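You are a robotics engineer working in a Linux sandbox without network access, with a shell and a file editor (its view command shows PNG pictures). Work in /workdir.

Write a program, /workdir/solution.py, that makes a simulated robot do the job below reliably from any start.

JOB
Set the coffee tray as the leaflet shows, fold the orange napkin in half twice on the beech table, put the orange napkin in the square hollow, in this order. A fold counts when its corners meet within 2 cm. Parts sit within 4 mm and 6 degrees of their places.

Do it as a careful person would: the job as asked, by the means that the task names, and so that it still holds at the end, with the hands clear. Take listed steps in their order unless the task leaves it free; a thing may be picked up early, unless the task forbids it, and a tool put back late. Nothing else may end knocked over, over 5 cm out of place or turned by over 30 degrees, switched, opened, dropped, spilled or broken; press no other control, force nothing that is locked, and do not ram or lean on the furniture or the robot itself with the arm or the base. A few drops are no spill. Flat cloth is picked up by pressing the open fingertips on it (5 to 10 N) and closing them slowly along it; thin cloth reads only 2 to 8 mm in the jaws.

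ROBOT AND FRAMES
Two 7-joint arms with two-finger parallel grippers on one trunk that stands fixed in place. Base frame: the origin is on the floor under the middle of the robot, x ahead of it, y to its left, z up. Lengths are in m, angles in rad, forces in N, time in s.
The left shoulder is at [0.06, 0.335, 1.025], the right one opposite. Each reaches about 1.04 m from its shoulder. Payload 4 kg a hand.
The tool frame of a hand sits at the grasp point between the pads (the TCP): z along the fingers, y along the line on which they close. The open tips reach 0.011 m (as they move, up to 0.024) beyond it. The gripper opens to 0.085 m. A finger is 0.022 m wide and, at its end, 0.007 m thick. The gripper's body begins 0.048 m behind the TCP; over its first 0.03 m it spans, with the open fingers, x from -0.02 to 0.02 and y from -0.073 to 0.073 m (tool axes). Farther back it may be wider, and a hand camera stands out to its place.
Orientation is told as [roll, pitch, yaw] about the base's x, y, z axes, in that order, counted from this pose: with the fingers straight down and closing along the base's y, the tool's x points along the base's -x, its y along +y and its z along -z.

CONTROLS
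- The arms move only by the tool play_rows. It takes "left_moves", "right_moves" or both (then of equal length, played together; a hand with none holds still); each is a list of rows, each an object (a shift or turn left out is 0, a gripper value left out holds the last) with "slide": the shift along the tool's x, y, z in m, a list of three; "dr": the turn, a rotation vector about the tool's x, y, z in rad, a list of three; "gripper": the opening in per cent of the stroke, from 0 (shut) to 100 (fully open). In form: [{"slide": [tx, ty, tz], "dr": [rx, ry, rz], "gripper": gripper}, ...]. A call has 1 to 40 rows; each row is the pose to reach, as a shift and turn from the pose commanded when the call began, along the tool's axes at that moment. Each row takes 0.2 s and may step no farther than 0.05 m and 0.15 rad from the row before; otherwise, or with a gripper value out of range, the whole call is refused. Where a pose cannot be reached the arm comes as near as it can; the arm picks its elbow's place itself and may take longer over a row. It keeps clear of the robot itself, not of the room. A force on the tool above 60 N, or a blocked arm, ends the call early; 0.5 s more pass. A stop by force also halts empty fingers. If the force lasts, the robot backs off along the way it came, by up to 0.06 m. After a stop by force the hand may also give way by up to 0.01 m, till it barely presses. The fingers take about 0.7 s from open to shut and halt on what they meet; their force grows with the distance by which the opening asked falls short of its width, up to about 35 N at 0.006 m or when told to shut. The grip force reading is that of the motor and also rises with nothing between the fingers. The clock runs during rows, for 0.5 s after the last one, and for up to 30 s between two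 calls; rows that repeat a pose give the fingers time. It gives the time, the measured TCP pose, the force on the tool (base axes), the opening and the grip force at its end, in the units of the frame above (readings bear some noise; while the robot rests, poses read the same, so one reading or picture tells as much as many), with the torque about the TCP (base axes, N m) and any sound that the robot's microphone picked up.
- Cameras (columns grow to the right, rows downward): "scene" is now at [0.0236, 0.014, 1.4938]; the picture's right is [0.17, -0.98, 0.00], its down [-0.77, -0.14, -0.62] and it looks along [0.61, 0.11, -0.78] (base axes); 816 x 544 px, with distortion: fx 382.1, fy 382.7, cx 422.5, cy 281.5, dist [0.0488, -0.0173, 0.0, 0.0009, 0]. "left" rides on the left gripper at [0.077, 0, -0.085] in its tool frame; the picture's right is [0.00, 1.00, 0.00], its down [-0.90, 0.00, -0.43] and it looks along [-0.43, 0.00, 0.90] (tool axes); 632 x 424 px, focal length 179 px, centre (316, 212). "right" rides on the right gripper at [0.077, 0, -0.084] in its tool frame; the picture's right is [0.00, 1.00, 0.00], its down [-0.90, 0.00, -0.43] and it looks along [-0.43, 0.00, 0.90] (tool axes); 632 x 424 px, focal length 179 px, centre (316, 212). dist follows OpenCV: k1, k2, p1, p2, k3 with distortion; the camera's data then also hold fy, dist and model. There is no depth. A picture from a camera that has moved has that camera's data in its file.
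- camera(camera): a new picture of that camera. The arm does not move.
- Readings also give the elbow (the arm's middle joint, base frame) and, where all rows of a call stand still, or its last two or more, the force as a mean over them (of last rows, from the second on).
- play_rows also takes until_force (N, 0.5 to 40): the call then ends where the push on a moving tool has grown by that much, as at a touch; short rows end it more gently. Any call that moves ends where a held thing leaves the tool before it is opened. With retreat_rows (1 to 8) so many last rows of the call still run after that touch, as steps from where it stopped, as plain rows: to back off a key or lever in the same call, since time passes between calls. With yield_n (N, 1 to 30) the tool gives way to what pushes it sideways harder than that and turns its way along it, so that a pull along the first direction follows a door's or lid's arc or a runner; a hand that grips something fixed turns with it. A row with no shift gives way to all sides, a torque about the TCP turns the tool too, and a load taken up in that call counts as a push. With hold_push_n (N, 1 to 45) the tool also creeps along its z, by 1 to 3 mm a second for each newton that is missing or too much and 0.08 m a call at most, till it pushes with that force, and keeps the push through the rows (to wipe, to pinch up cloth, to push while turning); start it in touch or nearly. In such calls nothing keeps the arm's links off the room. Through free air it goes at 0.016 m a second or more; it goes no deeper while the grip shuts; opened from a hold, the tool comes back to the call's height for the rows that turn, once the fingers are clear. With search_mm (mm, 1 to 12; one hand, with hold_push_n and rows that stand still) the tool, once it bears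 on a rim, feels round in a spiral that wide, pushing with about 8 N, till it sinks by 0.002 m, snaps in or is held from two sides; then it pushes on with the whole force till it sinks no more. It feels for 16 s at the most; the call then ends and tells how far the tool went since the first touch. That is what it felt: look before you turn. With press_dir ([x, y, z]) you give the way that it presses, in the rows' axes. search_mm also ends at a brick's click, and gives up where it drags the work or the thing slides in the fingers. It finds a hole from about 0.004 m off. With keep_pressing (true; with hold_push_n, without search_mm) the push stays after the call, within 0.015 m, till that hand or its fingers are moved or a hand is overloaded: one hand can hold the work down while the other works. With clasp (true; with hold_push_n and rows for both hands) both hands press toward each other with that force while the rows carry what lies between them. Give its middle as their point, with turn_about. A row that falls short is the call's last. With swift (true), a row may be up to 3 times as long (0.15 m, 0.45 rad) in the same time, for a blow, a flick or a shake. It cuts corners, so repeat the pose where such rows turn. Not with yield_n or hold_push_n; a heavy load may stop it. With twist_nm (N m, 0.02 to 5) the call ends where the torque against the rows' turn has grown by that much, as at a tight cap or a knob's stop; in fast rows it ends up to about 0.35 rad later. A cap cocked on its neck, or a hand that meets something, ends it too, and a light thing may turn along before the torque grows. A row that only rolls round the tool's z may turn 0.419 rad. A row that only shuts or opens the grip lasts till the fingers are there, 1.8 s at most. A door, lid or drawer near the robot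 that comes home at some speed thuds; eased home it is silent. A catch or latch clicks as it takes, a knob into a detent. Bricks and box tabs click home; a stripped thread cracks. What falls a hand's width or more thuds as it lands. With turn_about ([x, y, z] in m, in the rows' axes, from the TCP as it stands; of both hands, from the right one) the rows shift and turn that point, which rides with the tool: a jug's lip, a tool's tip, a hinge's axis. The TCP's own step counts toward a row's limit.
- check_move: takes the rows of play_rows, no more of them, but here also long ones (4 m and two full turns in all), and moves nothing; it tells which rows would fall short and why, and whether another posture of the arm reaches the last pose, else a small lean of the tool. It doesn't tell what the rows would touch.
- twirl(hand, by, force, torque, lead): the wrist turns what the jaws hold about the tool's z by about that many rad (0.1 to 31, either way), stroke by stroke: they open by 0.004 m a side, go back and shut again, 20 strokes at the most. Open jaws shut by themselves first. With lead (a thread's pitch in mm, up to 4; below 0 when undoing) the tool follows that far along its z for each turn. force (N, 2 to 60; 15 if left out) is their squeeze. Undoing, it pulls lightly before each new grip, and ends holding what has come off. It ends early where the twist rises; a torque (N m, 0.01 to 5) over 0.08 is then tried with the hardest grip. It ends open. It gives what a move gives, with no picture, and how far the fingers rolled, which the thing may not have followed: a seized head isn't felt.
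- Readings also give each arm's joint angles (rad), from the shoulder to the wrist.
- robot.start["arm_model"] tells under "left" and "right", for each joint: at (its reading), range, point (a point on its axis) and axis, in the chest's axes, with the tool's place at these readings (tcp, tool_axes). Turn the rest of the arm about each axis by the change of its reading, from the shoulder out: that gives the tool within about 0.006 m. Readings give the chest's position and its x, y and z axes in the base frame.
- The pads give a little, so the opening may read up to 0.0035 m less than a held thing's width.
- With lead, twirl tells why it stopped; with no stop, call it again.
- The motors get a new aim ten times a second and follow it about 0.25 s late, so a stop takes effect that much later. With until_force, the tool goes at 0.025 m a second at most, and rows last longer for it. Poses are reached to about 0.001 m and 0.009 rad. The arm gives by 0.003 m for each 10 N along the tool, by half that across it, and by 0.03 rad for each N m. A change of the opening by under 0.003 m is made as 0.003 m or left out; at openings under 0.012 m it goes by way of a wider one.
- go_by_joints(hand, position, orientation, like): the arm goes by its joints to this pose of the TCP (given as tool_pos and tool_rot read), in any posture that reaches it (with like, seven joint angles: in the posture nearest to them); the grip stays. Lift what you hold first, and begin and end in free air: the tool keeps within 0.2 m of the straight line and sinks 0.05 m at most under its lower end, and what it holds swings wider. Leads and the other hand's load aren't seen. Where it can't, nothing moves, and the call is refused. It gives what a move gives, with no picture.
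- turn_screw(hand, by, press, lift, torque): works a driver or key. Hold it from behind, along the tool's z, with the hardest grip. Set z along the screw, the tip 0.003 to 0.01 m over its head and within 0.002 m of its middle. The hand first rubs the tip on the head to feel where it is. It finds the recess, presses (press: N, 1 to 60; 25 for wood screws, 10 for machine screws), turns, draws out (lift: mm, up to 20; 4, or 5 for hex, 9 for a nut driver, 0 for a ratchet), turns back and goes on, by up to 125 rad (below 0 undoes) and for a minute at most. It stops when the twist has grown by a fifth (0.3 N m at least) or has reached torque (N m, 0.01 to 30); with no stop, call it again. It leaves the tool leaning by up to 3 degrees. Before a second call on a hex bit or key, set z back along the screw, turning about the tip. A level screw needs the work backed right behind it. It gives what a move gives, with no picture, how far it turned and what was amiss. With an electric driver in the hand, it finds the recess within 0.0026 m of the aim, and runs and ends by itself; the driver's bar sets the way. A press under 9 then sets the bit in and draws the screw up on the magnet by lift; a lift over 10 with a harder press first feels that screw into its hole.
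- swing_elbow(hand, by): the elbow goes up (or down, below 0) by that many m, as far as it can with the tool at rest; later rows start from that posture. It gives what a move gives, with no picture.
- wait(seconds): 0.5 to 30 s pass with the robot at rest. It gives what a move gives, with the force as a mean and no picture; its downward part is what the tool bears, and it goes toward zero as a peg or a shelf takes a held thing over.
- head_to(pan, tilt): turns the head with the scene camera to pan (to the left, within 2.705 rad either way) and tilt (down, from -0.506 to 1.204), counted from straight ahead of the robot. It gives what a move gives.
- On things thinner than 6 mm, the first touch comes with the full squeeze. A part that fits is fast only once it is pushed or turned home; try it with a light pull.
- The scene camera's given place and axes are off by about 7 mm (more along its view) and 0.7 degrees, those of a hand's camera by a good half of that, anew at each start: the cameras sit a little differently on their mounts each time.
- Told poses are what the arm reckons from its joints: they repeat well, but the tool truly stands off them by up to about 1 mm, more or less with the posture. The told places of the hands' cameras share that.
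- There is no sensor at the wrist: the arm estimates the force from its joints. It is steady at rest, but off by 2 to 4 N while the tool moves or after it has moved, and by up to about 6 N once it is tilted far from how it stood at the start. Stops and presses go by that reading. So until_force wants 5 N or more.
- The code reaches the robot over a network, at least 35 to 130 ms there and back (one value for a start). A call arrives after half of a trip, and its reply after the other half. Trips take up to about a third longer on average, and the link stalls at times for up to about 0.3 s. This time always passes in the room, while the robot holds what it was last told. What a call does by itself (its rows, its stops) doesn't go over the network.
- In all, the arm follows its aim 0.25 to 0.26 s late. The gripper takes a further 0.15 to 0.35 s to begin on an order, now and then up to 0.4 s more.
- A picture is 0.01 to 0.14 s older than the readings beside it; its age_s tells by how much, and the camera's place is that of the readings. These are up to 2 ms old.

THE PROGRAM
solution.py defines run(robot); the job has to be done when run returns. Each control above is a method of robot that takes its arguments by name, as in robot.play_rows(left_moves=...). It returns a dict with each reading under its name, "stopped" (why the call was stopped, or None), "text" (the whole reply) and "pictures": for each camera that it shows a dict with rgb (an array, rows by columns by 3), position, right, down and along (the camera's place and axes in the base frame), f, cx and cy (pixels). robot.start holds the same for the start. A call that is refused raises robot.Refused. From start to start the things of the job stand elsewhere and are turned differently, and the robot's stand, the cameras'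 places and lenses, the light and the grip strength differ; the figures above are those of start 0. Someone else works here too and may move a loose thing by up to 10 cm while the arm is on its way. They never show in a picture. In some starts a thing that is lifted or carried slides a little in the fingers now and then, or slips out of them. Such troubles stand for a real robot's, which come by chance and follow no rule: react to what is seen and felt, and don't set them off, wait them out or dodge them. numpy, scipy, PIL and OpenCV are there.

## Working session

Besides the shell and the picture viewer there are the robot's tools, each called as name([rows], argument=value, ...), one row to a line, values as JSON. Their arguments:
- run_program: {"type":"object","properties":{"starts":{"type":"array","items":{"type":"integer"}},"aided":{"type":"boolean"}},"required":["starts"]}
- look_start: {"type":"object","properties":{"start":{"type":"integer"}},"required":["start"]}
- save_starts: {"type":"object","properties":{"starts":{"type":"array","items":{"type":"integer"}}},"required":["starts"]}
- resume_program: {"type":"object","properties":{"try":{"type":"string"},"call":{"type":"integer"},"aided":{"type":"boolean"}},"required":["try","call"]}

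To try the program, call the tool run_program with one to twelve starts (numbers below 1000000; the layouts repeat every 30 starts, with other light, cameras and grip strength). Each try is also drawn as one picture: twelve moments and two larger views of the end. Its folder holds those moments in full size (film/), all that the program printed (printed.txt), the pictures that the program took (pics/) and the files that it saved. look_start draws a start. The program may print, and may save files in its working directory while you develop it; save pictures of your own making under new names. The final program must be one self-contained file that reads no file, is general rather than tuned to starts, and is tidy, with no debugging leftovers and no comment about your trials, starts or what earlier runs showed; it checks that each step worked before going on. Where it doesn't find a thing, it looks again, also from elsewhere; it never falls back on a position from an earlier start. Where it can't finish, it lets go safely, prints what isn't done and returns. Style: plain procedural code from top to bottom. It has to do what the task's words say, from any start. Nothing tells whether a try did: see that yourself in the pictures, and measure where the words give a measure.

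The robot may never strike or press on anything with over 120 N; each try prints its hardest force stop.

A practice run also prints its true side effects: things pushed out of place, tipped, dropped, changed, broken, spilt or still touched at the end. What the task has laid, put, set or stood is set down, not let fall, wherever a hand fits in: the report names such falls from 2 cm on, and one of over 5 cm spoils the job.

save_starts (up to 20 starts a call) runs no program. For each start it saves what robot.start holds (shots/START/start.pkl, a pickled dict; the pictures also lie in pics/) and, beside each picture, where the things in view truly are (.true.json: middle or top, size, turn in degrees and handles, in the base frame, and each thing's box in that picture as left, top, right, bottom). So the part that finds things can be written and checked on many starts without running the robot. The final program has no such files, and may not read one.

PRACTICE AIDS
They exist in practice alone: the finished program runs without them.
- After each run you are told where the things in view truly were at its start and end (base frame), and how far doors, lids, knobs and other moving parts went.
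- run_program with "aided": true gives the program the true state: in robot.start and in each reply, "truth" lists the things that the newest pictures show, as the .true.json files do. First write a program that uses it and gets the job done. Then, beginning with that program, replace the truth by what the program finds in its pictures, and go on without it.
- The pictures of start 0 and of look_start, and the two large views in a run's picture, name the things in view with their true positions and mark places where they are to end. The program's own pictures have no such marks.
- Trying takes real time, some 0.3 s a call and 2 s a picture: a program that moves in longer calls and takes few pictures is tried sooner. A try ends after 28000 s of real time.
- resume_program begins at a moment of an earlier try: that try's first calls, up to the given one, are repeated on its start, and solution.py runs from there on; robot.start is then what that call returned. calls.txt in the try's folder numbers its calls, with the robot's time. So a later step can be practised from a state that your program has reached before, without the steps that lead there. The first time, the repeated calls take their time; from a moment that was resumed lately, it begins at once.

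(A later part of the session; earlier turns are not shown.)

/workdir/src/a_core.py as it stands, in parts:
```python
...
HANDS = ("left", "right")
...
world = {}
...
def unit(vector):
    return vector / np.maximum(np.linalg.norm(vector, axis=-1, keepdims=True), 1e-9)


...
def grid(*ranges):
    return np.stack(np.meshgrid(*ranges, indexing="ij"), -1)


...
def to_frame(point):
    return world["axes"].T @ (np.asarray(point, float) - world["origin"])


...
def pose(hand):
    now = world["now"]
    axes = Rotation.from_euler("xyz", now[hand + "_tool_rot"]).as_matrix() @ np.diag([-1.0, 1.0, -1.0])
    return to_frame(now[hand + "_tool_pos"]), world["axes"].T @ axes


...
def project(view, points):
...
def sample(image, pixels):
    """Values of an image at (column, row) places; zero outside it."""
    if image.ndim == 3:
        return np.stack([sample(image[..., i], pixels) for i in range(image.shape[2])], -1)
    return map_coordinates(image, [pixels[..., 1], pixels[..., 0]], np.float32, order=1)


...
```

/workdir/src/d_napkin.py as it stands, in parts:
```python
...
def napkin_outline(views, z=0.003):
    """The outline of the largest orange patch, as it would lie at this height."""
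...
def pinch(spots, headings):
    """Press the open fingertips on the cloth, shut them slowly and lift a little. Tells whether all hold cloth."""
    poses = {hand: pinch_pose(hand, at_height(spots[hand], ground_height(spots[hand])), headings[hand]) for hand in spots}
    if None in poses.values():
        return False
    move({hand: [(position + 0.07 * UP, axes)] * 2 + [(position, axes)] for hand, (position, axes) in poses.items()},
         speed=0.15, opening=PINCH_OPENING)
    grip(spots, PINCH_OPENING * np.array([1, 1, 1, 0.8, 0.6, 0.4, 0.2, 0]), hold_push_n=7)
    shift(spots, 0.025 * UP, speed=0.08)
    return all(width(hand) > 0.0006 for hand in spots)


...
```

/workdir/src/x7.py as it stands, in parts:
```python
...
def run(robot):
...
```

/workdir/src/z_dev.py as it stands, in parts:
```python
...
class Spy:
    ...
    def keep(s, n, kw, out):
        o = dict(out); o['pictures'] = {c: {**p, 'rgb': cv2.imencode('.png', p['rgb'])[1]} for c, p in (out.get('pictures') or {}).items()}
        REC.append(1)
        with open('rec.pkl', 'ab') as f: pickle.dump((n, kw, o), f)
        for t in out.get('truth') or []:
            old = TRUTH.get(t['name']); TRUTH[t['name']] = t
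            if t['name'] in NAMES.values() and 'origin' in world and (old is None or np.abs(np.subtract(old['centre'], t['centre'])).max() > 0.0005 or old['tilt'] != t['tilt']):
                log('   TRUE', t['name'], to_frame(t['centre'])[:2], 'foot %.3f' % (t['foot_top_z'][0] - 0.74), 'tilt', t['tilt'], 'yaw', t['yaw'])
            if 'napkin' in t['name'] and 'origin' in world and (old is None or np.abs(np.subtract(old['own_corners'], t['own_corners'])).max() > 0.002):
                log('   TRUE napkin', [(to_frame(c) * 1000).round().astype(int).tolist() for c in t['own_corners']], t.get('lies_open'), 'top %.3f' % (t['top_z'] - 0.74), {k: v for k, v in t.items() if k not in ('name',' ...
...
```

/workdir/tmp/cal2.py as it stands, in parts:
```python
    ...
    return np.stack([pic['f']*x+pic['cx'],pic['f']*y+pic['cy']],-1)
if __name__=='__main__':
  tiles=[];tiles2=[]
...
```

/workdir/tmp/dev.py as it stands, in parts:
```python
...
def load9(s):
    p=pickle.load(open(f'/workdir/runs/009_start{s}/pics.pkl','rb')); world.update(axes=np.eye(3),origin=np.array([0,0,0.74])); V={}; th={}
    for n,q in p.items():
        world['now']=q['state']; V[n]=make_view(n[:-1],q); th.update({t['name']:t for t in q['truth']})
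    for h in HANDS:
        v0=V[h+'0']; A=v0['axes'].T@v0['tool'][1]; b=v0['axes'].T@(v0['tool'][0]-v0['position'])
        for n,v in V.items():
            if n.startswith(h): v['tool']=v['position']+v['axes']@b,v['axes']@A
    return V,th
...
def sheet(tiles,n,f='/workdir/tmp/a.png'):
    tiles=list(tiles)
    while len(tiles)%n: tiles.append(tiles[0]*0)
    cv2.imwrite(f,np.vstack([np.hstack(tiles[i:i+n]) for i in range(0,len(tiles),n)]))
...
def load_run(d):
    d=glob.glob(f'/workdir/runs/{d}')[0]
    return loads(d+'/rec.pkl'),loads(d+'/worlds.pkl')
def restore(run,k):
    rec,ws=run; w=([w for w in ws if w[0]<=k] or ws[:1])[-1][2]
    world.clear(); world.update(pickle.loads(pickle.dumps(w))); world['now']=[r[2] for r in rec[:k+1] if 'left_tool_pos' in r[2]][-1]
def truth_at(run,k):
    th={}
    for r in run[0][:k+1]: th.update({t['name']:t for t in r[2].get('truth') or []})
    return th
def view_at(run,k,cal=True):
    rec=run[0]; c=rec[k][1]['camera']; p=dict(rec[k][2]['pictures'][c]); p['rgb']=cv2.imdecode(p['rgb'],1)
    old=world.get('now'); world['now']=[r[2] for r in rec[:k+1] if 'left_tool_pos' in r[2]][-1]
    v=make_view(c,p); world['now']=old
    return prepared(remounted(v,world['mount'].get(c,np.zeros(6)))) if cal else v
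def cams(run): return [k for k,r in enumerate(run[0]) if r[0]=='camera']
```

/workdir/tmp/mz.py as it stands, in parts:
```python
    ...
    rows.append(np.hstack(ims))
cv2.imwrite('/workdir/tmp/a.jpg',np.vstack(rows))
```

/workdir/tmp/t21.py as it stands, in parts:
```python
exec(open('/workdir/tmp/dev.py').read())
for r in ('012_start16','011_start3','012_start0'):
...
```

run_program(starts=[0,1,2,4,5,6,7,8,9,10,11,12], aided=true)

```text
start 0: the program ran to its end; ended at 173 s after 87 calls; force stops 0; side effects: none; picture: runs/013_start0/film.png
truly, at the start (base frame, m): copper cup holder middle [0.625, 0.381, 0.763], turned -91.0 degrees; porcelain cup middle [0.626, 0.466, 0.765], turned -91.0 degrees; copper dome middle [0.735, 0.38, 0.763], turned -91.0 degrees; teal tumbler middle [0.746, 0.463, 0.781], turned -91.0 degrees; brass sweet dish middle [0.762, 0.544, 0.761], turned -91.0 degrees; pink sweet middle [0.612, 0.547, 0.752], turned -91.0 degrees; brass dish lid middle [0.687, 0.545, 0.76], turned -91.0 degrees; orange napkin middle [0.672, 0.165, 0.762], its own corners [[0.668, 0.162, 0.74], [0.771, 0.199, 0.741], [0.711, 0.127, 0.783], [0.548, 0.16, 0.741]], 22% lying open; beech table top [0.88, 0.13, 0.74], turned -90.0 degrees; square hollow top [0.632, -0.17, 0.748], turned -90.0 degrees; blue cup tray middle [0.686, 0.46, 0.747], turned -91.0 degrees; walnut coffee tray middle [0.68, -0.17, 0.748], turned -90.0 degrees
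truly, at the end (base frame, m): copper cup holder middle [0.625, 0.381, 0.763], turned -91.0 degrees; porcelain cup middle [0.626, 0.466, 0.765], turned -91.0 degrees; copper dome middle [0.735, 0.38, 0.763], turned -91.0 degrees; teal tumbler middle [0.746, 0.463, 0.781], turned -91.0 degrees; brass sweet dish middle [0.762, 0.544, 0.761], turned -91.0 degrees; pink sweet middle [0.612, 0.547, 0.752], turned -91.0 degrees; brass dish lid middle [0.687, 0.546, 0.76], turned -91.0 degrees; orange napkin middle [0.688, 0.157, 0.742], its own corners [[0.537, 0.035, 0.754], [0.816, -0.002, 0.743], [0.843, 0.28, 0.741], [0.567, 0.307, 0.741]], 95% lying open; beech table top [0.88, 0.13, 0.74], turned -90.0 degrees; square hollow top [0.632, -0.17, 0.748], turned -90.0 degrees; walnut coffee tray middle [0.68, -0.17, 0.748], turned -90.0 degrees; blue cup tray middle [0.686, 0.461, 0.747], turned -91.0 degrees
real 896 clock 172.8

start 1: the program ran to its end; ended at 230 s after 116 calls; force stops 0; side effects: none; picture: runs/013_start1/film.png
truly, at the start (base frame, m): copper cup holder middle [0.619, 0.381, 0.763], turned -87.0 degrees; porcelain cup middle [0.65, 0.452, 0.765], turned 81.0 degrees; copper dome middle [0.729, 0.387, 0.763], turned -87.0 degrees; teal tumbler middle [0.734, 0.47, 0.781], turned -87.0 degrees; brass sweet dish middle [0.745, 0.553, 0.761], turned -87.0 degrees; pink sweet middle [0.596, 0.545, 0.752], turned -87.0 degrees; brass dish lid middle [0.67, 0.549, 0.76], turned -87.0 degrees; orange napkin middle [0.709, 0.152, 0.763], its own corners [[0.713, 0.152, 0.74], [0.816, 0.185, 0.743], [0.745, 0.146, 0.79], [0.585, 0.168, 0.741]], 19% lying open; beech table top [0.88, 0.13, 0.74], turned -90.0 degrees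; square hollow top [0.632, -0.17, 0.748], turned -90.0 degrees; blue cup tray middle [0.675, 0.464, 0.747], turned -87.0 degrees
truly, at the end (base frame, m): copper cup holder middle [0.623, 0.382, 0.763], turned -88.0 degrees; porcelain cup middle [0.65, 0.452, 0.765], turned 81.0 degrees; copper dome middle [0.729, 0.387, 0.763], turned -87.0 degrees; teal tumbler middle [0.735, 0.47, 0.781], turned -87.0 degrees; brass sweet dish middle [0.746, 0.553, 0.761], turned -87.0 degrees; pink sweet middle [0.596, 0.545, 0.752], turned -87.0 degrees; brass dish lid middle [0.671, 0.549, 0.76], turned -87.0 degrees; orange napkin middle [0.663, 0.139, 0.744], its own corners [[0.533, -0.007, 0.741], [0.577, 0.242, 0.741], [0.709, 0.285, 0.745], [0.684, 0.009, 0.742]], 70% lying open; beech table top [0.88, 0.13, 0.74], turned -90.0 degrees; square hollow top [0.632, -0.17, 0.748], turned -90.0 degrees; walnut coffee tray middle [0.68, -0.17, 0.748], turned -90.0 degrees; blue cup tray middle [0.675, 0.464, 0.747], turned -87.0 degrees
real 1228 clock 230.0

start 2: the program ran to its end; ended at 177 s after 88 calls; force stops 0; side effects: none; picture: runs/013_start2/film.png
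truly, at the start (base frame, m): copper cup holder middle [0.606, 0.363, 0.763], turned -94.0 degrees; porcelain cup middle [0.612, 0.448, 0.765], turned -94.0 degrees; copper dome middle [0.716, 0.355, 0.763], turned -94.0 degrees; teal tumbler middle [0.732, 0.438, 0.781], turned -94.0 degrees; brass sweet dish middle [0.752, 0.518, 0.761], turned -94.0 degrees; pink sweet middle [0.603, 0.529, 0.752], turned -94.0 degrees; brass dish lid middle [0.678, 0.524, 0.76], turned -94.0 degrees; orange napkin middle [0.673, 0.07, 0.759], its own corners [[0.665, 0.058, 0.741], [0.778, 0.088, 0.742], [0.651, 0.011, 0.741], [0.572, 0.044, 0.741]], 20% lying open; beech table top [0.88, 0.13, 0.74], turned -90.0 degrees; square hollow top [0.632, -0.17, 0.748], turned -90.0 degrees; blue cup tray middle [0.672, 0.439, 0.747], turned -94.0 degrees; walnut coffee tray middle [0.68, -0.17, 0.748], turned -90.0 degrees
truly, at the end (base frame, m): copper cup holder middle [0.618, 0.379, 0.763], turned -105.0 degrees; porcelain cup middle [0.612, 0.448, 0.765], turned -94.0 degrees; copper dome middle [0.716, 0.356, 0.763], turned -94.0 degrees; teal tumbler middle [0.732, 0.438, 0.781], turned -94.0 degrees; brass sweet dish middle [0.752, 0.518, 0.761], turned -94.0 degrees; pink sweet middle [0.603, 0.529, 0.752], turned -94.0 degrees; brass dish lid middle [0.678, 0.524, 0.76], turned -94.0 degrees; orange napkin middle [0.799, 0.141, 0.754], its own corners [[0.796, -0.031, 0.763], [0.764, 0.111, 0.752], [0.821, 0.277, 0.745], [0.802, 0.185, 0.754]], 20% lying open; beech table top [0.88, 0.13, 0.74], turned -90.0 degrees; square hollow top [0.632, -0.17, 0.748], turned -90.0 degrees; walnut coffee tray middle [0.68, -0.17, 0.748], turned -90.0 degrees; blue cup tray middle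 [0.672, 0.439, 0.747], turned -94.0 degrees
real 1066 clock 176.7

start 4: the program ran to its end; ended at 199 s after 105 calls; force stops 1, the hardest at 63 N; side effects: none; picture: runs/013_start4/film.png
truly, at the start (base frame, m): copper cup holder middle [0.61, 0.37, 0.763], turned -94.0 degrees; porcelain cup middle [0.616, 0.454, 0.765], turned -94.0 degrees; copper dome middle [0.719, 0.361, 0.763], turned -94.0 degrees; teal tumbler middle [0.736, 0.443, 0.781], turned -94.0 degrees; brass sweet dish middle [0.757, 0.524, 0.761], turned -94.0 degrees; pink sweet middle [0.607, 0.535, 0.752], turned -94.0 degrees; brass dish lid middle [0.682, 0.53, 0.76], turned -94.0 degrees; orange napkin middle [0.689, 0.12, 0.765], its own corners [[0.672, 0.11, 0.741], [0.773, 0.122, 0.741], [0.703, 0.062, 0.779], [0.556, 0.132, 0.741]], 22% lying open; beech table top [0.88, 0.13, 0.74], turned -90.0 degrees; square hollow top [0.632, -0.17, 0.748], turned -90.0 degrees; walnut coffee tray middle [0.68, -0.17, 0.748], turned -90.0 degrees; blue cup tray middle [0.675, 0.445, 0.747], turned -94.0 degrees
truly, at the end (base frame, m): copper cup holder middle [0.622, 0.389, 0.763], turned -112.0 degrees; porcelain cup middle [0.616, 0.454, 0.765], turned -94.0 degrees; copper dome middle [0.719, 0.361, 0.763], turned -94.0 degrees; teal tumbler middle [0.736, 0.443, 0.781], turned -94.0 degrees; brass sweet dish middle [0.757, 0.524, 0.761], turned -94.0 degrees; pink sweet middle [0.607, 0.535, 0.752], turned -94.0 degrees; brass dish lid middle [0.682, 0.53, 0.76], turned -94.0 degrees; orange napkin middle [0.732, 0.117, 0.749], its own corners [[0.745, -0.005, 0.741], [0.826, 0.003, 0.764], [0.827, 0.265, 0.741], [0.571, 0.182, 0.751]],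 62% lying open; beech table top [0.88, 0.13, 0.74], turned -90.0 degrees; square hollow top [0.632, -0.17, 0.748], turned -90.0 degrees; walnut coffee tray middle [0.68, -0.17, 0.748], turned -90.0 degrees; blue cup tray middle [0.676, 0.445, 0.747], turned -94.0 degrees
real 1111 clock 199.1

start 5: the program ran to its end; ended at 186 s after 88 calls; force stops 1, the hardest at 60 N; side effects: none; picture: runs/013_start5/film.png
truly, at the start (base frame, m): copper cup holder middle [0.606, 0.367, 0.763], turned -93.0 degrees; porcelain cup middle [0.646, 0.443, 0.765], turned -58.0 degrees; copper dome middle [0.716, 0.361, 0.763], turned -93.0 degrees; teal tumbler middle [0.73, 0.443, 0.781], turned -93.0 degrees; brass sweet dish middle [0.75, 0.524, 0.761], turned -93.0 degrees; pink sweet middle [0.6, 0.533, 0.752], turned -93.0 degrees; brass dish lid middle [0.675, 0.529, 0.76], turned -93.0 degrees; orange napkin middle [0.613, 0.083, 0.762], its own corners [[0.616, 0.078, 0.74], [0.743, 0.103, 0.742], [0.649, 0.043, 0.778], [0.495, 0.087, 0.741]], 25% lying open; beech table top [0.88, 0.13, 0.74], turned -90.0 degrees; square hollow top [0.632, -0.17, 0.748], turned -90.0 degrees; walnut coffee tray middle [0.68, -0.17, 0.748], turned -90.0 degrees
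truly, at the end (base frame, m): copper cup holder middle [0.617, 0.375, 0.763], turned -100.0 degrees; porcelain cup middle [0.647, 0.443, 0.765], turned -58.0 degrees; copper dome middle [0.716, 0.361, 0.763], turned -93.0 degrees; teal tumbler middle [0.731, 0.444, 0.781], turned -93.0 degrees; brass sweet dish middle [0.75, 0.525, 0.761], turned -93.0 degrees; pink sweet middle [0.6, 0.533, 0.752], turned -93.0 degrees; brass dish lid middle [0.675, 0.529, 0.76], turned -93.0 degrees; orange napkin middle [0.571, 0.215, 0.767], its own corners [[0.596, 0.198, 0.741], [0.554, 0.13, 0.741], [0.599, 0.261, 0.741], [0.538, 0.268, 0.741]], 21% lying open; beech table top [0.88, 0.13, 0.74], turned -90.0 degrees; square hollow top [0.632, -0.17, 0.748], turned -90.0 degrees; walnut coffee tray middle [0.68, -0.17, 0.748], turned -90.0 degrees; blue cup tray middle [0.671, 0.444, 0.747], turned -93.0 degrees
real 987 clock 186.0

start 6: the program ran to its end; ended at 185 s after 87 calls; force stops 0; side effects: none; picture: runs/013_start6/film.png
truly, at the start (base frame, m): copper cup holder middle [0.639, 0.362, 0.763], turned -92.0 degrees; porcelain cup middle [0.662, 0.438, 0.765], turned -56.0 degrees; copper dome middle [0.749, 0.359, 0.763], turned -92.0 degrees; teal tumbler middle [0.762, 0.441, 0.781], turned -92.0 degrees; brass sweet dish middle [0.78, 0.523, 0.761], turned -92.0 degrees; pink sweet middle [0.63, 0.527, 0.752], turned -92.0 degrees; brass dish lid middle [0.705, 0.525, 0.76], turned -92.0 degrees; orange napkin middle [0.595, 0.098, 0.76], its own corners [[0.584, 0.107, 0.741], [0.687, 0.12, 0.741], [0.599, 0.036, 0.75], [0.479, 0.089, 0.741]], 21% lying open; beech table top [0.88, 0.13, 0.74], turned -90.0 degrees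; square hollow top [0.632, -0.17, 0.748], turned -90.0 degrees; blue cup tray middle [0.702, 0.44, 0.747], turned -92.0 degrees; walnut coffee tray middle [0.68, -0.17, 0.748], turned -90.0 degrees
truly, at the end (base frame, m): copper cup holder middle [0.639, 0.362, 0.763], turned -92.0 degrees; porcelain cup middle [0.662, 0.438, 0.765], turned -56.0 degrees; copper dome middle [0.749, 0.359, 0.763], turned -92.0 degrees; teal tumbler middle [0.762, 0.441, 0.781], turned -92.0 degrees; brass sweet dish middle [0.78, 0.523, 0.761], turned -92.0 degrees; pink sweet middle [0.63, 0.527, 0.752], turned -92.0 degrees; brass dish lid middle [0.705, 0.525, 0.76], turned -92.0 degrees; orange napkin middle [0.785, 0.124, 0.757], its own corners [[0.775, 0.244, 0.741], [0.822, -0.009, 0.746], [0.813, 0.2, 0.756], [0.683, 0.187, 0.741]], 22% lying open; beech table top [0.88, 0.13, 0.74], turned -90.0 degrees; square hollow top [0.632, -0.17, 0.748], turned -90.0 degrees; walnut coffee tray middle [0.68, -0.17, 0.748], turned -90.0 degrees; blue cup tray middle [0.702, 0.44, 0.747], turned -92.0 degrees
real 939 clock 185.0

start 7: the program ran to its end; ended at 228 s after 123 calls; force stops 0; side effects: none; picture: runs/013_start7/film.png
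truly, at the start (base frame, m): copper cup holder middle [0.61, 0.37, 0.763], turned -90.0 degrees; porcelain cup middle [0.61, 0.455, 0.765], turned -90.0 degrees; copper dome middle [0.72, 0.37, 0.763], turned -90.0 degrees; teal tumbler middle [0.73, 0.453, 0.781], turned -90.0 degrees; brass sweet dish middle [0.745, 0.535, 0.761], turned -90.0 degrees; pink sweet middle [0.595, 0.535, 0.752], turned -90.0 degrees; brass dish lid middle [0.67, 0.535, 0.76], turned -90.0 degrees; orange napkin middle [0.709, 0.18, 0.758], its own corners [[0.696, 0.166, 0.741], [0.8, 0.211, 0.741], [0.681, 0.135, 0.741], [0.594, 0.153, 0.742]], 20% lying open; beech table top [0.88, 0.13, 0.74], turned -90.0 degrees; square hollow top [0.632, -0.17, 0.748], turned -90.0 degrees; blue cup tray middle [0.67, 0.45, 0.747], turned -90.0 degrees
truly, at the end (base frame, m): copper cup holder middle [0.613, 0.369, 0.763], turned -92.0 degrees; porcelain cup middle [0.61, 0.455, 0.765], turned -90.0 degrees; copper dome middle [0.72, 0.37, 0.763], turned -90.0 degrees; teal tumbler middle [0.73, 0.453, 0.781], turned -90.0 degrees; brass sweet dish middle [0.745, 0.535, 0.761], turned -90.0 degrees; pink sweet middle [0.595, 0.535, 0.752], turned -90.0 degrees; brass dish lid middle [0.67, 0.535, 0.76], turned -90.0 degrees; orange napkin middle [0.618, -0.145, 0.76], its own corners [[0.541, -0.044, 0.741], [0.595, -0.237, 0.75], [0.585, -0.24, 0.758], [0.559, -0.236, 0.753]], 29% lying open; beech table top [0.88, 0.13, 0.74], turned -90.0 degrees; square hollow top [0.632, -0.17, 0.748], turned -90.0 degrees; walnut coffee tray middle [0.68, -0.17, 0.748], turned -90.0 degrees; blue cup tray middle [0.67, 0.45, 0.747], turned -90.0 degrees
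real 1033 clock 227.7

start 8: the program ran to its end; ended at 178 s after 87 calls; force stops 0; side effects: none; picture: runs/013_start8/film.png
truly, at the start (base frame, m): copper cup holder middle [0.619, 0.417, 0.763], turned -87.0 degrees; porcelain cup middle [0.605, 0.492, 0.765], turned -158.0 degrees; copper dome middle [0.729, 0.424, 0.763], turned -87.0 degrees; teal tumbler middle [0.734, 0.507, 0.781], turned -87.0 degrees; brass sweet dish middle [0.744, 0.59, 0.761], turned -87.0 degrees; pink sweet middle [0.594, 0.581, 0.752], turned -87.0 degrees; brass dish lid middle [0.669, 0.585, 0.76], turned -87.0 degrees; orange napkin middle [0.651, 0.198, 0.761], its own corners [[0.647, 0.206, 0.741], [0.753, 0.229, 0.744], [0.66, 0.16, 0.765], [0.519, 0.181, 0.741]], 22% lying open; beech table top [0.88, 0.18, 0.74], turned -90.0 degrees; square hollow top [0.632, -0.12, 0.748], turned -90.0 degrees; walnut coffee tray middle [0.68, -0.12, 0.748], turned -90.0 degrees; blue cup tray middle [0.674, 0.501, 0.747], turned -87.0 degrees
truly, at the end (base frame, m): copper cup holder middle [0.622, 0.42, 0.763], turned -89.0 degrees; porcelain cup middle [0.605, 0.492, 0.765], turned -158.0 degrees; copper dome middle [0.729, 0.424, 0.763], turned -87.0 degrees; teal tumbler middle [0.734, 0.507, 0.781], turned -87.0 degrees; brass sweet dish middle [0.744, 0.59, 0.761], turned -87.0 degrees; pink sweet middle [0.594, 0.581, 0.752], turned -87.0 degrees; brass dish lid middle [0.669, 0.585, 0.76], turned -87.0 degrees; orange napkin middle [0.694, 0.173, 0.744], its own corners [[0.809, 0.049, 0.741], [0.571, 0.055, 0.741], [0.547, 0.31, 0.741], [0.788, 0.306, 0.75]], 77% lying open; beech table top [0.88, 0.18, 0.74], turned -90.0 degrees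; square hollow top [0.632, -0.12, 0.748], turned -90.0 degrees; walnut coffee tray middle [0.68, -0.12, 0.748], turned -90.0 degrees; blue cup tray middle [0.674, 0.501, 0.747], turned -87.0 degrees
real 980 clock 177.6

start 9: the program ran to its end; ended at 178 s after 87 calls; force stops 1, the hardest at 60 N; side effects: none; picture: runs/013_start9/film.png
truly, at the start (base frame, m): copper cup holder middle [0.635, 0.377, 0.763], turned -79.0 degrees; porcelain cup middle [0.632, 0.444, 0.765], turned 105.0 degrees; copper dome middle [0.743, 0.398, 0.763], turned -79.0 degrees; teal tumbler middle [0.737, 0.481, 0.781], turned -79.0 degrees; brass sweet dish middle [0.736, 0.565, 0.761], turned -79.0 degrees; pink sweet middle [0.589, 0.536, 0.752], turned -79.0 degrees; brass dish lid middle [0.662, 0.55, 0.76], turned -79.0 degrees; orange napkin middle [0.625, 0.118, 0.758], its own corners [[0.629, 0.132, 0.741], [0.71, 0.124, 0.741], [0.582, 0.242, 0.741], [0.497, 0.082, 0.741]], 30% lying open; beech table top [0.88, 0.13, 0.74], turned -90.0 degrees; square hollow top [0.632, -0.17, 0.748], turned -90.0 degrees; walnut coffee tray middle [0.68, -0.17, 0.748], turned -90.0 degrees; blue cup tray middle [0.679, 0.467, 0.747], turned -79.0 degrees
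truly, at the end (base frame, m): copper cup holder middle [0.636, 0.377, 0.763], turned -79.0 degrees; porcelain cup middle [0.632, 0.444, 0.765], turned 105.0 degrees; copper dome middle [0.743, 0.398, 0.763], turned -79.0 degrees; teal tumbler middle [0.737, 0.481, 0.781], turned -79.0 degrees; brass sweet dish middle [0.736, 0.565, 0.761], turned -79.0 degrees; pink sweet middle [0.589, 0.536, 0.752], turned -79.0 degrees; brass dish lid middle [0.662, 0.55, 0.76], turned -79.0 degrees; orange napkin middle [0.714, 0.139, 0.745], its own corners [[0.826, 0.279, 0.754], [0.547, 0.227, 0.756], [0.652, 0.135, 0.741], [0.88, 0.036, 0.742]], 74% lying open; beech table top [0.88, 0.13, 0.74], turned -90.0 degrees; square hollow top [0.632, -0.17, 0.748], turned -90.0 degrees; walnut coffee tray middle [0.68, -0.17, 0.748], turned -90.0 degrees; blue cup tray middle [0.679, 0.467, 0.747], turned -79.0 degrees
real 1019 clock 178.1

start 10: the program ran to its end; ended at 179 s after 87 calls; force stops 0; side effects: none; picture: runs/013_start10/film.png
truly, at the start (base frame, m): copper cup holder middle [0.615, 0.469, 0.763], turned -152.0 degrees; porcelain cup middle [0.631, 0.56, 0.765], turned -89.0 degrees; copper dome middle [0.743, 0.478, 0.763], turned -89.0 degrees; teal tumbler middle [0.751, 0.561, 0.781], turned -89.0 degrees; brass sweet dish middle [0.764, 0.644, 0.761], turned -89.0 degrees; pink sweet middle [0.614, 0.64, 0.752], turned -89.0 degrees; brass dish lid middle [0.689, 0.642, 0.76], turned -89.0 degrees; orange napkin middle [0.628, 0.19, 0.758], its own corners [[0.615, 0.189, 0.741], [0.704, 0.242, 0.741], [0.628, 0.129, 0.76], [0.492, 0.183, 0.741]], 21% lying open; beech table top [0.88, 0.23, 0.74], turned -90.0 degrees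; square hollow top [0.632, -0.07, 0.748], turned -90.0 degrees; blue cup tray middle [0.691, 0.557, 0.747], turned -89.0 degrees
truly, at the end (base frame, m): copper cup holder middle [0.623, 0.477, 0.763], turned -158.0 degrees; porcelain cup middle [0.631, 0.56, 0.765], turned -89.0 degrees; copper dome middle [0.743, 0.478, 0.763], turned -89.0 degrees; teal tumbler middle [0.751, 0.561, 0.781], turned -89.0 degrees; brass sweet dish middle [0.764, 0.644, 0.761], turned -89.0 degrees; pink sweet middle [0.614, 0.64, 0.752], turned -89.0 degrees; brass dish lid middle [0.689, 0.642, 0.76], turned -89.0 degrees; orange napkin middle [0.777, 0.286, 0.749], its own corners [[0.827, 0.107, 0.745], [0.795, 0.355, 0.742], [0.646, 0.409, 0.741], [0.777, 0.336, 0.742]], 29% lying open; beech table top [0.88, 0.23, 0.74], turned -90.0 degrees; square hollow top [0.632, -0.07, 0.748], turned -90.0 degrees; walnut coffee tray middle [0.68, -0.07, 0.748], turned -90.0 degrees; blue cup tray middle [0.691, 0.557, 0.747], turned -89.0 degrees
real 1075 clock 179.1

start 11: the program ran to its end; ended at 214 s after 112 calls; force stops 0; side effects: none; picture: runs/013_start11/film.png
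truly, at the start (base frame, m): copper cup holder middle [0.624, 0.426, 0.763], turned -84.0 degrees; porcelain cup middle [0.605, 0.503, 0.765], turned 169.0 degrees; copper dome middle [0.734, 0.437, 0.763], turned -84.0 degrees; teal tumbler middle [0.735, 0.521, 0.781], turned -84.0 degrees; brass sweet dish middle [0.742, 0.604, 0.761], turned -84.0 degrees; pink sweet middle [0.593, 0.589, 0.752], turned -84.0 degrees; brass dish lid middle [0.667, 0.597, 0.76], turned -84.0 degrees; orange napkin middle [0.65, 0.217, 0.763], its own corners [[0.647, 0.205, 0.74], [0.752, 0.246, 0.741], [0.638, 0.166, 0.741], [0.511, 0.201, 0.741]], 23% lying open; beech table top [0.88, 0.18, 0.74], turned -90.0 degrees; square hollow top [0.632, -0.12, 0.748], turned -90.0 degrees; blue cup tray middle [0.676, 0.512, 0.747], turned -84.0 degrees
truly, at the end (base frame, m): copper cup holder middle [0.624, 0.426, 0.763], turned -84.0 degrees; porcelain cup middle [0.605, 0.503, 0.765], turned 169.0 degrees; copper dome middle [0.734, 0.437, 0.763], turned -84.0 degrees; teal tumbler middle [0.735, 0.521, 0.781], turned -84.0 degrees; brass sweet dish middle [0.742, 0.604, 0.761], turned -84.0 degrees; pink sweet middle [0.593, 0.589, 0.752], turned -84.0 degrees; brass dish lid middle [0.667, 0.597, 0.76], turned -84.0 degrees; orange napkin middle [0.744, 0.204, 0.75], its own corners [[0.761, 0.062, 0.746], [0.675, 0.158, 0.741], [0.613, 0.28, 0.743], [0.769, 0.3, 0.741]], 43% lying open; beech table top [0.88, 0.18, 0.74], turned -90.0 degrees; square hollow top [0.632, -0.12, 0.748], turned -90.0 degrees; walnut coffee tray middle [0.68, -0.12, 0.748], turned -90.0 degrees; blue cup tray middle [0.676, 0.512, 0.747], turned -84.0 degrees
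real 1052 clock 214.2

start 12: the program ran to its end; ended at 176 s after 87 calls; force stops 0; side effects: none; picture: runs/013_start12/film.png
truly, at the start (base frame, m): copper cup holder middle [0.615, 0.388, 0.763], turned -90.0 degrees; porcelain cup middle [0.601, 0.459, 0.765], turned -110.0 degrees; copper dome middle [0.725, 0.387, 0.763], turned -90.0 degrees; teal tumbler middle [0.736, 0.47, 0.781], turned -90.0 degrees; brass sweet dish middle [0.751, 0.552, 0.761], turned -90.0 degrees; pink sweet middle [0.601, 0.553, 0.752], turned -90.0 degrees; brass dish lid middle [0.676, 0.552, 0.76], turned -90.0 degrees; orange napkin middle [0.651, 0.164, 0.76], its own corners [[0.639, 0.132, 0.741], [0.72, 0.202, 0.742], [0.614, 0.094, 0.76], [0.56, 0.119, 0.741]], 18% lying open; beech table top [0.88, 0.13, 0.74], turned -90.0 degrees; square hollow top [0.632, -0.17, 0.748], turned -90.0 degrees; blue cup tray middle [0.675, 0.467, 0.747], turned -90.0 degrees
truly, at the end (base frame, m): copper cup holder middle [0.618, 0.392, 0.763], turned -91.0 degrees; porcelain cup middle [0.602, 0.459, 0.765], turned -110.0 degrees; copper dome middle [0.725, 0.387, 0.763], turned -90.0 degrees; teal tumbler middle [0.736, 0.47, 0.781], turned -90.0 degrees; brass sweet dish middle [0.751, 0.552, 0.761], turned -90.0 degrees; pink sweet middle [0.601, 0.553, 0.752], turned -90.0 degrees; brass dish lid middle [0.676, 0.553, 0.76], turned -90.0 degrees; orange napkin middle [0.721, 0.166, 0.744], its own corners [[0.794, 0.031, 0.756], [0.801, 0.284, 0.751], [0.584, 0.314, 0.741], [0.617, 0.049, 0.741]], 78% lying open; beech table top [0.88, 0.13, 0.74], turned -90.0 degrees; square hollow top [0.632, -0.17, 0.748], turned -90.0 degrees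; walnut coffee tray middle [0.68, -0.17, 0.748], turned -90.0 degrees; blue cup tray middle [0.676, 0.468, 0.747], turned -90.0 degrees
real 1058 clock 175.9
```

```bash
cd /workdir && cat > tmp/strip.py <<'E'
exec(open('/workdir/tmp/dev.py').read())
def top(V,res,z=0.003,x0=-0.04,x1=0.42,y0=-0.23,y1=0.27):
    P=grid(np.arange(x1,x0,-res),np.arange(y1,y0,-res),[z])[:,:,0]; im=0;W=1e-6
    for v in V:
        px=project(v,P); w=(unit(v['position']-P)[...,2]**12*sample(v['free'],px))[...,None]; im=im+w*sample(v['rgb'],px); W=W+w
    return np.clip(im/W,0,255).astype(np.uint8)[...,::-1].copy(),lambda p:(int(round((y1-p[1])/res)),int(round((x1-p[0])/res)))
def groups(run,first=29):
    G=[]
    for k in cams(run):
        if k<first or run[0][k][1]['camera']=='scene': continue
        if G and k-G[-1][-1]==2: G[-1].append(k)
        else: G.append([k])
    return G
def tile(run,g,nxt,res,tag,line=True,**kw):
    restore(run,max(g[-1],40)); V=[view_at(run,k) for k in g]; im,px=top(V,res,**kw)
    if line:
        for p in napkin_outline(V)[::3]: cv2.circle(im,px(p),0,(0,255,0))
    t=truth_at(run,g[-1]).get('orange napkin')
    for i,c in enumerate(t['own_corners'] if t else []): cv2.circle(im,px(to_frame(c)),3,[(255,0,0),(255,255,255)][i%2],1)
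    for k in range(g[-1],nxt):
        n,kw,o=run[0][k]
        if 'hold_push_n' in kw:
            for h in HANDS:
                if h+'_moves' in kw:
                    world['now']=o; p,A=pose(h); p=p+0.024*A[:,2]
                    cv2.line(im,px(p-0.02*A[:,1]),px(p+0.02*A[:,1]),(0,0,0),1); cv2.putText(im,'%.1f'%(run[0][min(k+1,len(run[0])-1)][2].get(h+'_width',0)*1000),px(p+[0.02,-0.015,0]),0,0.35,(255,255,0))
    cv2.putText(im,f'{tag}#{g[0]}',(2,10),0,0.38,(0,0,0)); return im
if __name__=='__main__':
    n=int(sys.argv[2]); res=0.5*n/1700; T=[]
    for s in sys.argv[3:]:
        s,*sel=s.split(':'); run=load_run(f'{sys.argv[1]}_start{s}'); G=groups(run)
        for i,g in enumerate(G):
            if sel and not int(sel[0])<=g[0]<=int(sel[-1]): continue
            T.append(tile(run,g,G[i+1][0] if i+1<len(G) else len(run[0]),res,s,n>6))
    sheet(T,n,'/workdir/tmp/a.jpg')
E
python3 tmp/strip.py 013 8 0 1 2 4 5 6
```

```text
(no output)
```

View /workdir/tmp/a.jpg

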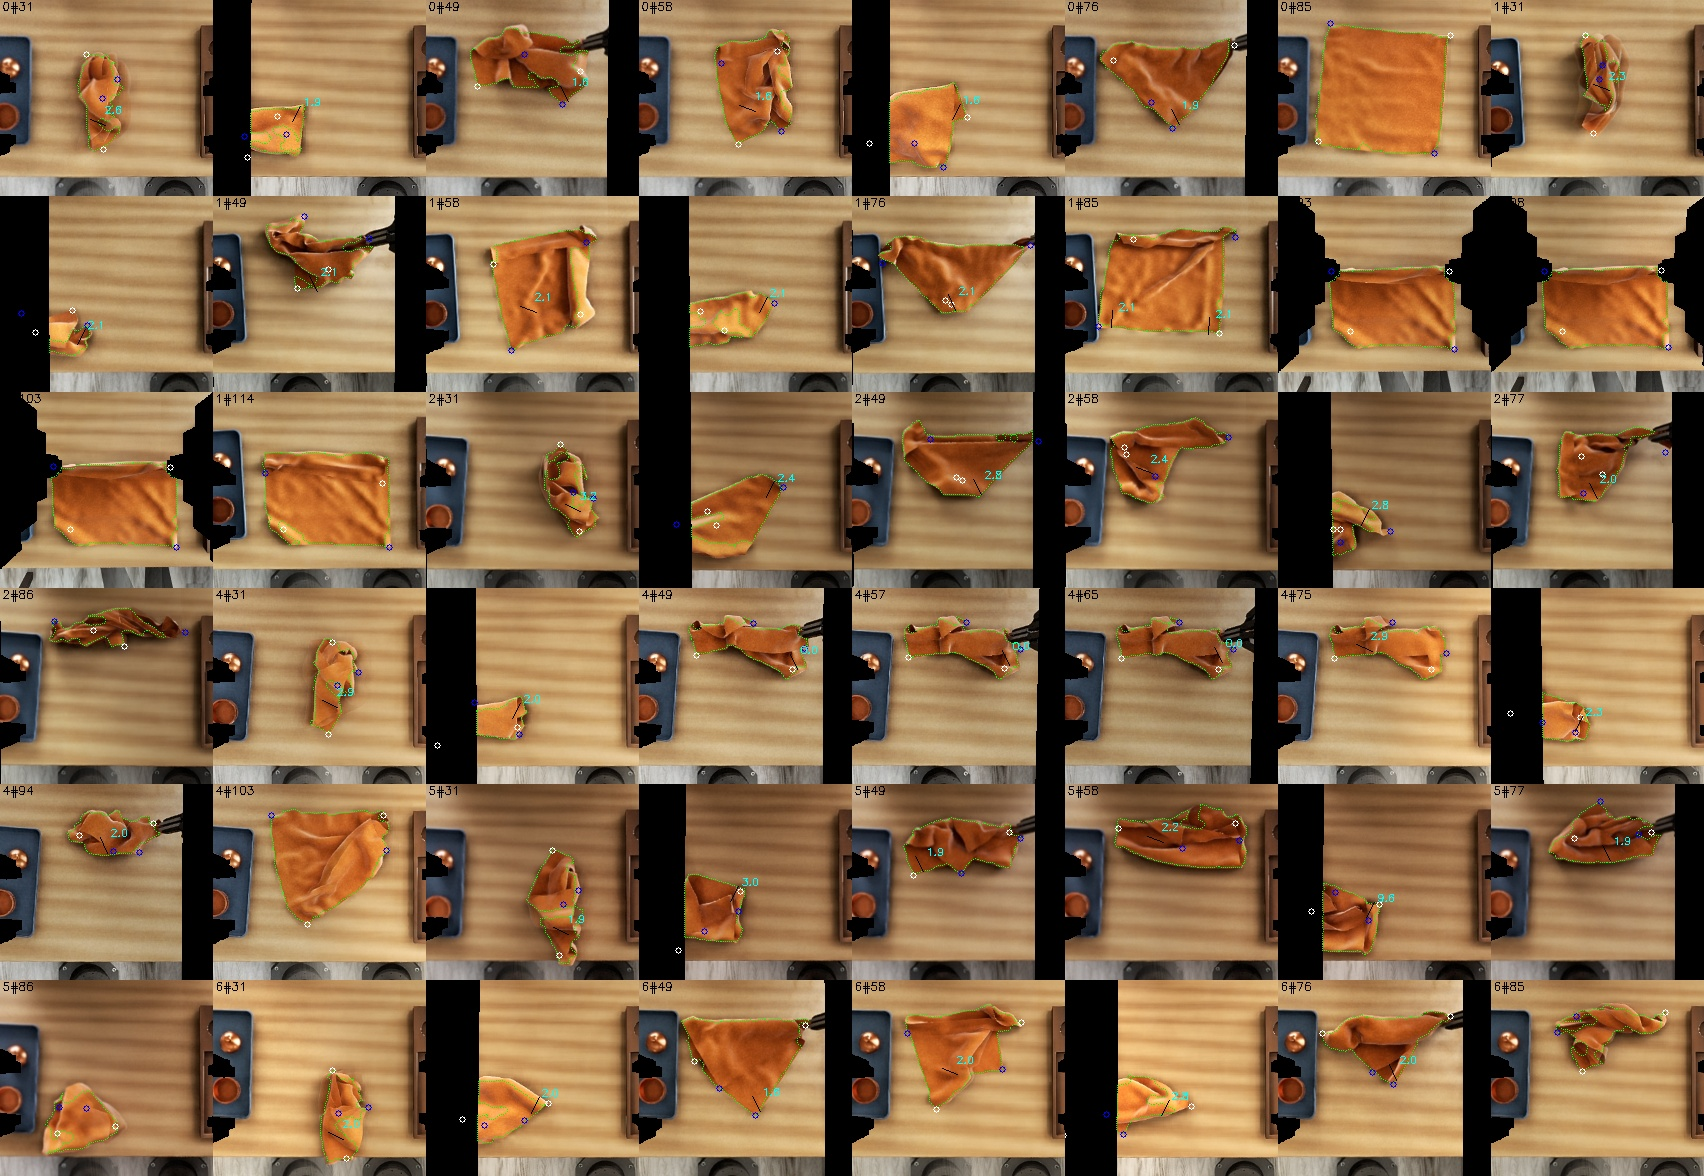

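```bash
cd /workdir && python3 tmp/strip.py 013 4 1:49:93 2:39:49 && grep -v "cam \|TRUE [cptbw]" runs/013_start1/log.txt | sed -n 24,70p | cut -c1-210
```

```text
 < near_corners  None (0.0616, (1.8252, 1.3586), 0.1129) 
 > spread (<(299, 3)>) 
  > pinch ({left:[0.2115, 0.0095, 0.0]}, {left:-0.4000}) 
   #34 t46/135  L15 [204.3, 12.2, 29.2] R(h-0.41 t0.30) F[0, 0, 0] w39.9 
      TRUE napkin [[242, 16, 0], [338, 49, 4], [260, 18, 40], [107, 27, 1]] 0.2 top 0.054 {}
   #35 t54/232  L8 [208.1, 13.1, 29.4] R(h-0.40 t0.31) F[2, 1, 7] w6.1 MISS4 
      TRUE napkin [[246, 13, 1], [338, 50, 4], [255, 17, 41], [108, 13, 1]] 0.2 top 0.053 {}
   #36 t56/246  L2 [205.7, 12.1, 48.7] R(h-0.40 t0.30) F[0, 1, 0] w2.3 MISS6 
      TRUE napkin [[242, 15, 1], [338, 50, 5], [264, 8, 42], [108, 13, 1]] 0.21 top 0.068 {}
  < pinch  True  
  #37 t64/343  L39 [94.4, 247.0, 62.9] R(h-0.70 t0.31) F[-4, -2, 8] w2.3 
     TRUE napkin [[116, 65, 12], [151, 102, 7], [147, 219, 53], [100, 187, 1]] 0.2 top 0.079 {}
  > pinch_tip (right, [-0.0, -1.0, -0.0]) 
   #38 t66/355  R3 [150.4, -196.0, 215.6] R(h1.57 t0.35) F[1, -2, 2] w39.7 
      TRUE napkin [[116, 65, 11], [151, 102, 7], [146, 219, 50], [99, 188, 1]] 0.2 top 0.079 {}
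   > pinch ({right:[0.0874, 0.0773, 0.0]}, {right:1.0996}) 
    #41 t70/407  R14 [84.6, 70.0, 28.5] R(h1.10 t0.30) F[-1, 0, 1] w39.7 
       TRUE napkin [[118, 62, 10], [152, 102, 6], [139, 219, 64], [99, 188, 1]] 0.2 top 0.077 {}
    #42 t78/498  R8 [86.2, 73.1, 27.4] R(h1.11 t0.30) F[-1, 0, 9] w7.6 
       TRUE napkin [[106, 65, 0], [158, 105, 6], [140, 220, 64], [99, 188, 1]] 0.18 top 0.077 {}
    #43 t80/515  R2 [85.1, 71.8, 46.7] R(h1.11 t0.29) F[0, -1, 0] w2.1 MISS6 
       TRUE napkin [[98, 56, 40], [158, 105, 5], [140, 219, 63], [99, 188, 1]] 0.18 top 0.077 {}
   < pinch  True  
  < pinch_tip  True  
  > lay_out (0.1613, 0.0200) 
   #44 t88/615  L33 [304.5, 91.5, 45.3] R(h-1.58 t0.30) F[1, -1, -1] w2.3 R33 [299.6, -88.1, 45.7] R(h1.64 t0.44) F[0, 0, 0] w2.1 
      TRUE napkin [[320, -96, 40], [248, -1, 2], [319, 31, 30], [203, 73, 4]] 0.22 top 0.062 {}
  < lay_out  True  
  #45 t90/634  L2 [304.4, 90.3, 44.4] R(h-1.58 t0.30) F[1, 0, -1] w40.3 
     TRUE napkin [[320, -97, 41], [248, -2, 2], [346, 35, 24], [203, 73, 4]] 0.23 top 0.060 {}
  #46 t91/642  L2 [303.8, 90.2, 105.1] R(h-1.58 t0.30) F[0, 1, -1] w40.3 
     TRUE napkin [[320, -97, 40], [248, -2, 2], [374, 55, 1], [203, 73, 4]] 0.27 top 0.041 {}
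  > pinch_tip (left, [-1.0, -0.0, -0.0]) 
   #47 t94/658  L7 [149.9, 200.4, 215.9] R(h-1.57 t0.35) F[1, 1, 1] w40.3 
   > pinch ({left:[0.212, 0.038, 0.0]}, {left:-1.0996}) 
    #50 t98/690  L11 [208.1, 43.3, 29.4] R(h-1.10 t0.30) F[0, 0, 0] w40.3 
    #51 t101/718  L8 [210.1, 40.7, 26.2] R(h-1.10 t0.31) F[-2, 0, 8] w2.1 MISS5 
       TRUE napkin [[320, -97, 41], [247, -5, 2], [374, 65, 1], [200, 69, 14]] 0.26 top 0.041 {}
    #52 t102/728  L2 [209.8, 42.2, 45.3] R(h-1.10 t0.30) F[0, 0, -2] w2.1 MISS6 
       TRUE napkin [[320, -97, 40], [247, -5, 3], [374, 65, 1], [202, 71, 30]] 0.26 top 0.042 {}
   < pinch  True  
  < pinch_tip  True  
  > lay_out (0.2500, 0.0100) 
   #53 t110/796  L33 [309.9, 113.1, 37.5] R(h-1.60 t0.34) F[0, -20, 1] w1.7 MISS22 R33 [306.4, -110.4, 41.2] R(h1.64 t0.44) F[0, 19, 2] w2.1 MISS22 
      TRUE napkin [[325, -119, 35], [141, -93, 1], [58, 69, 5], [313, 137, 16]] 0.57 top 0.038 {}
  < lay_out  True  
 < spread  True  
```

View /workdir/tmp/a.jpg

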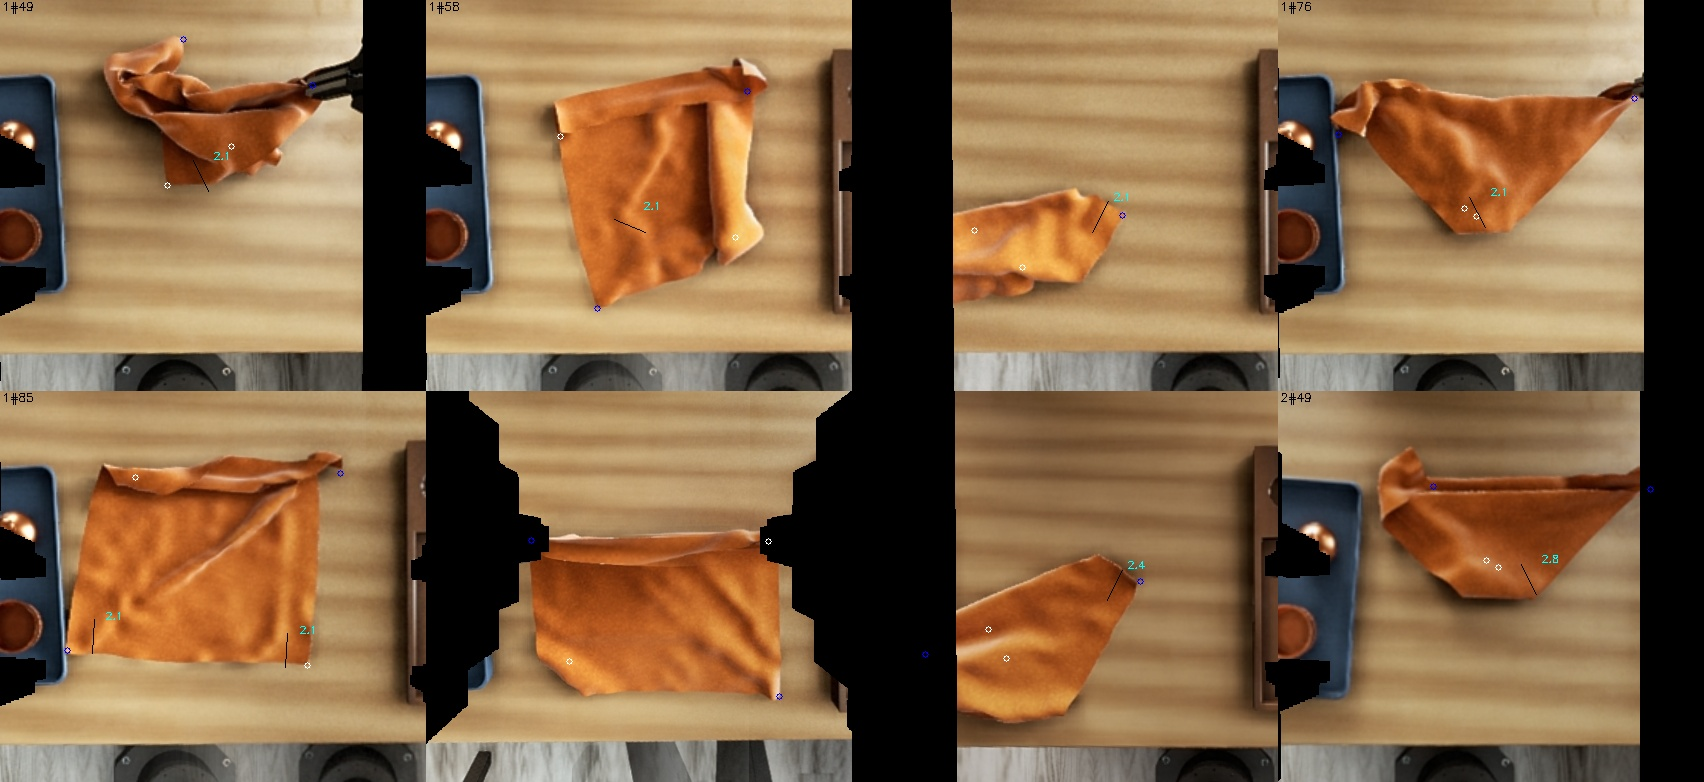

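```bash
cd /workdir && grep -H "stopped\|left the tool\|thud" runs/013_start*/log.txt | cut -c5-230; python3 tmp/strip.py 013 5 7:58:125
```

```text
/013_start0/log.txt:   #53 t100/566  L33 [307.6, 101.5, 39.6] R(h-1.63 t0.37) F[-1, -4, -1] w1.6 MISS40 R33 [299.3, -84.9, 44.1] R(h1.67 t0.48) F[0, 3, 0] w1.6 MISS43 stops so far: 1 stopped in row 33 (right hand): the arm was
/013_start4/log.txt:    #50 t87/595  L15 [239.2, -84.4, 84.2] R(h-1.16 t0.44) F[1, 0, 0] w39.6 MISS58 stops so far: 1 stopped in row 15 (left hand): the arm was blocked (hand on the other arm); the commanded pose is now the me
/013_start4/log.txt:    #58 t102/708  L15 [246.2, -82.5, 85.7] R(h-1.16 t0.44) F[0, 2, 0] w39.6 MISS59 stops so far: 2 stopped in row 15 (left hand): the arm was blocked (hand on the other arm); the commanded pose is now the m
/013_start4/log.txt:    #66 t118/792  L15 [253.7, -81.3, 88.1] R(h-1.11 t0.42) F[-2, 1, 1] w40.0 MISS61 stops so far: 3, the hardest at 63 N stopped in row 15 (left hand): the force on the tool passed its limit at 63 N (the re
/013_start5/log.txt:   #81 t179/974  L33 [108.0, 79.4, 267.3] R(h-1.58 t0.31) F[0, 0, 4] w1.9 MISS314 R33 [94.6, -61.9, 281.1] R(h1.72 t0.54) F[0, 0, 2] w0.0 MISS335 stops so far: 1, the hardest at 60 N stopped in row 14 (righ
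/013_start9/log.txt: #81 t172/1007  L2 [312.4, 130.9, 38.1] R(h-1.58 t0.32) F[0, 0, -1] w19.6 R2 [308.6, -131.2, 36.9] R(h1.63 t0.41) F[0, 0, -1] w19.6 stops so far: 1, the hardest at 60 N stopped in row 1 (right hand): the fo
```

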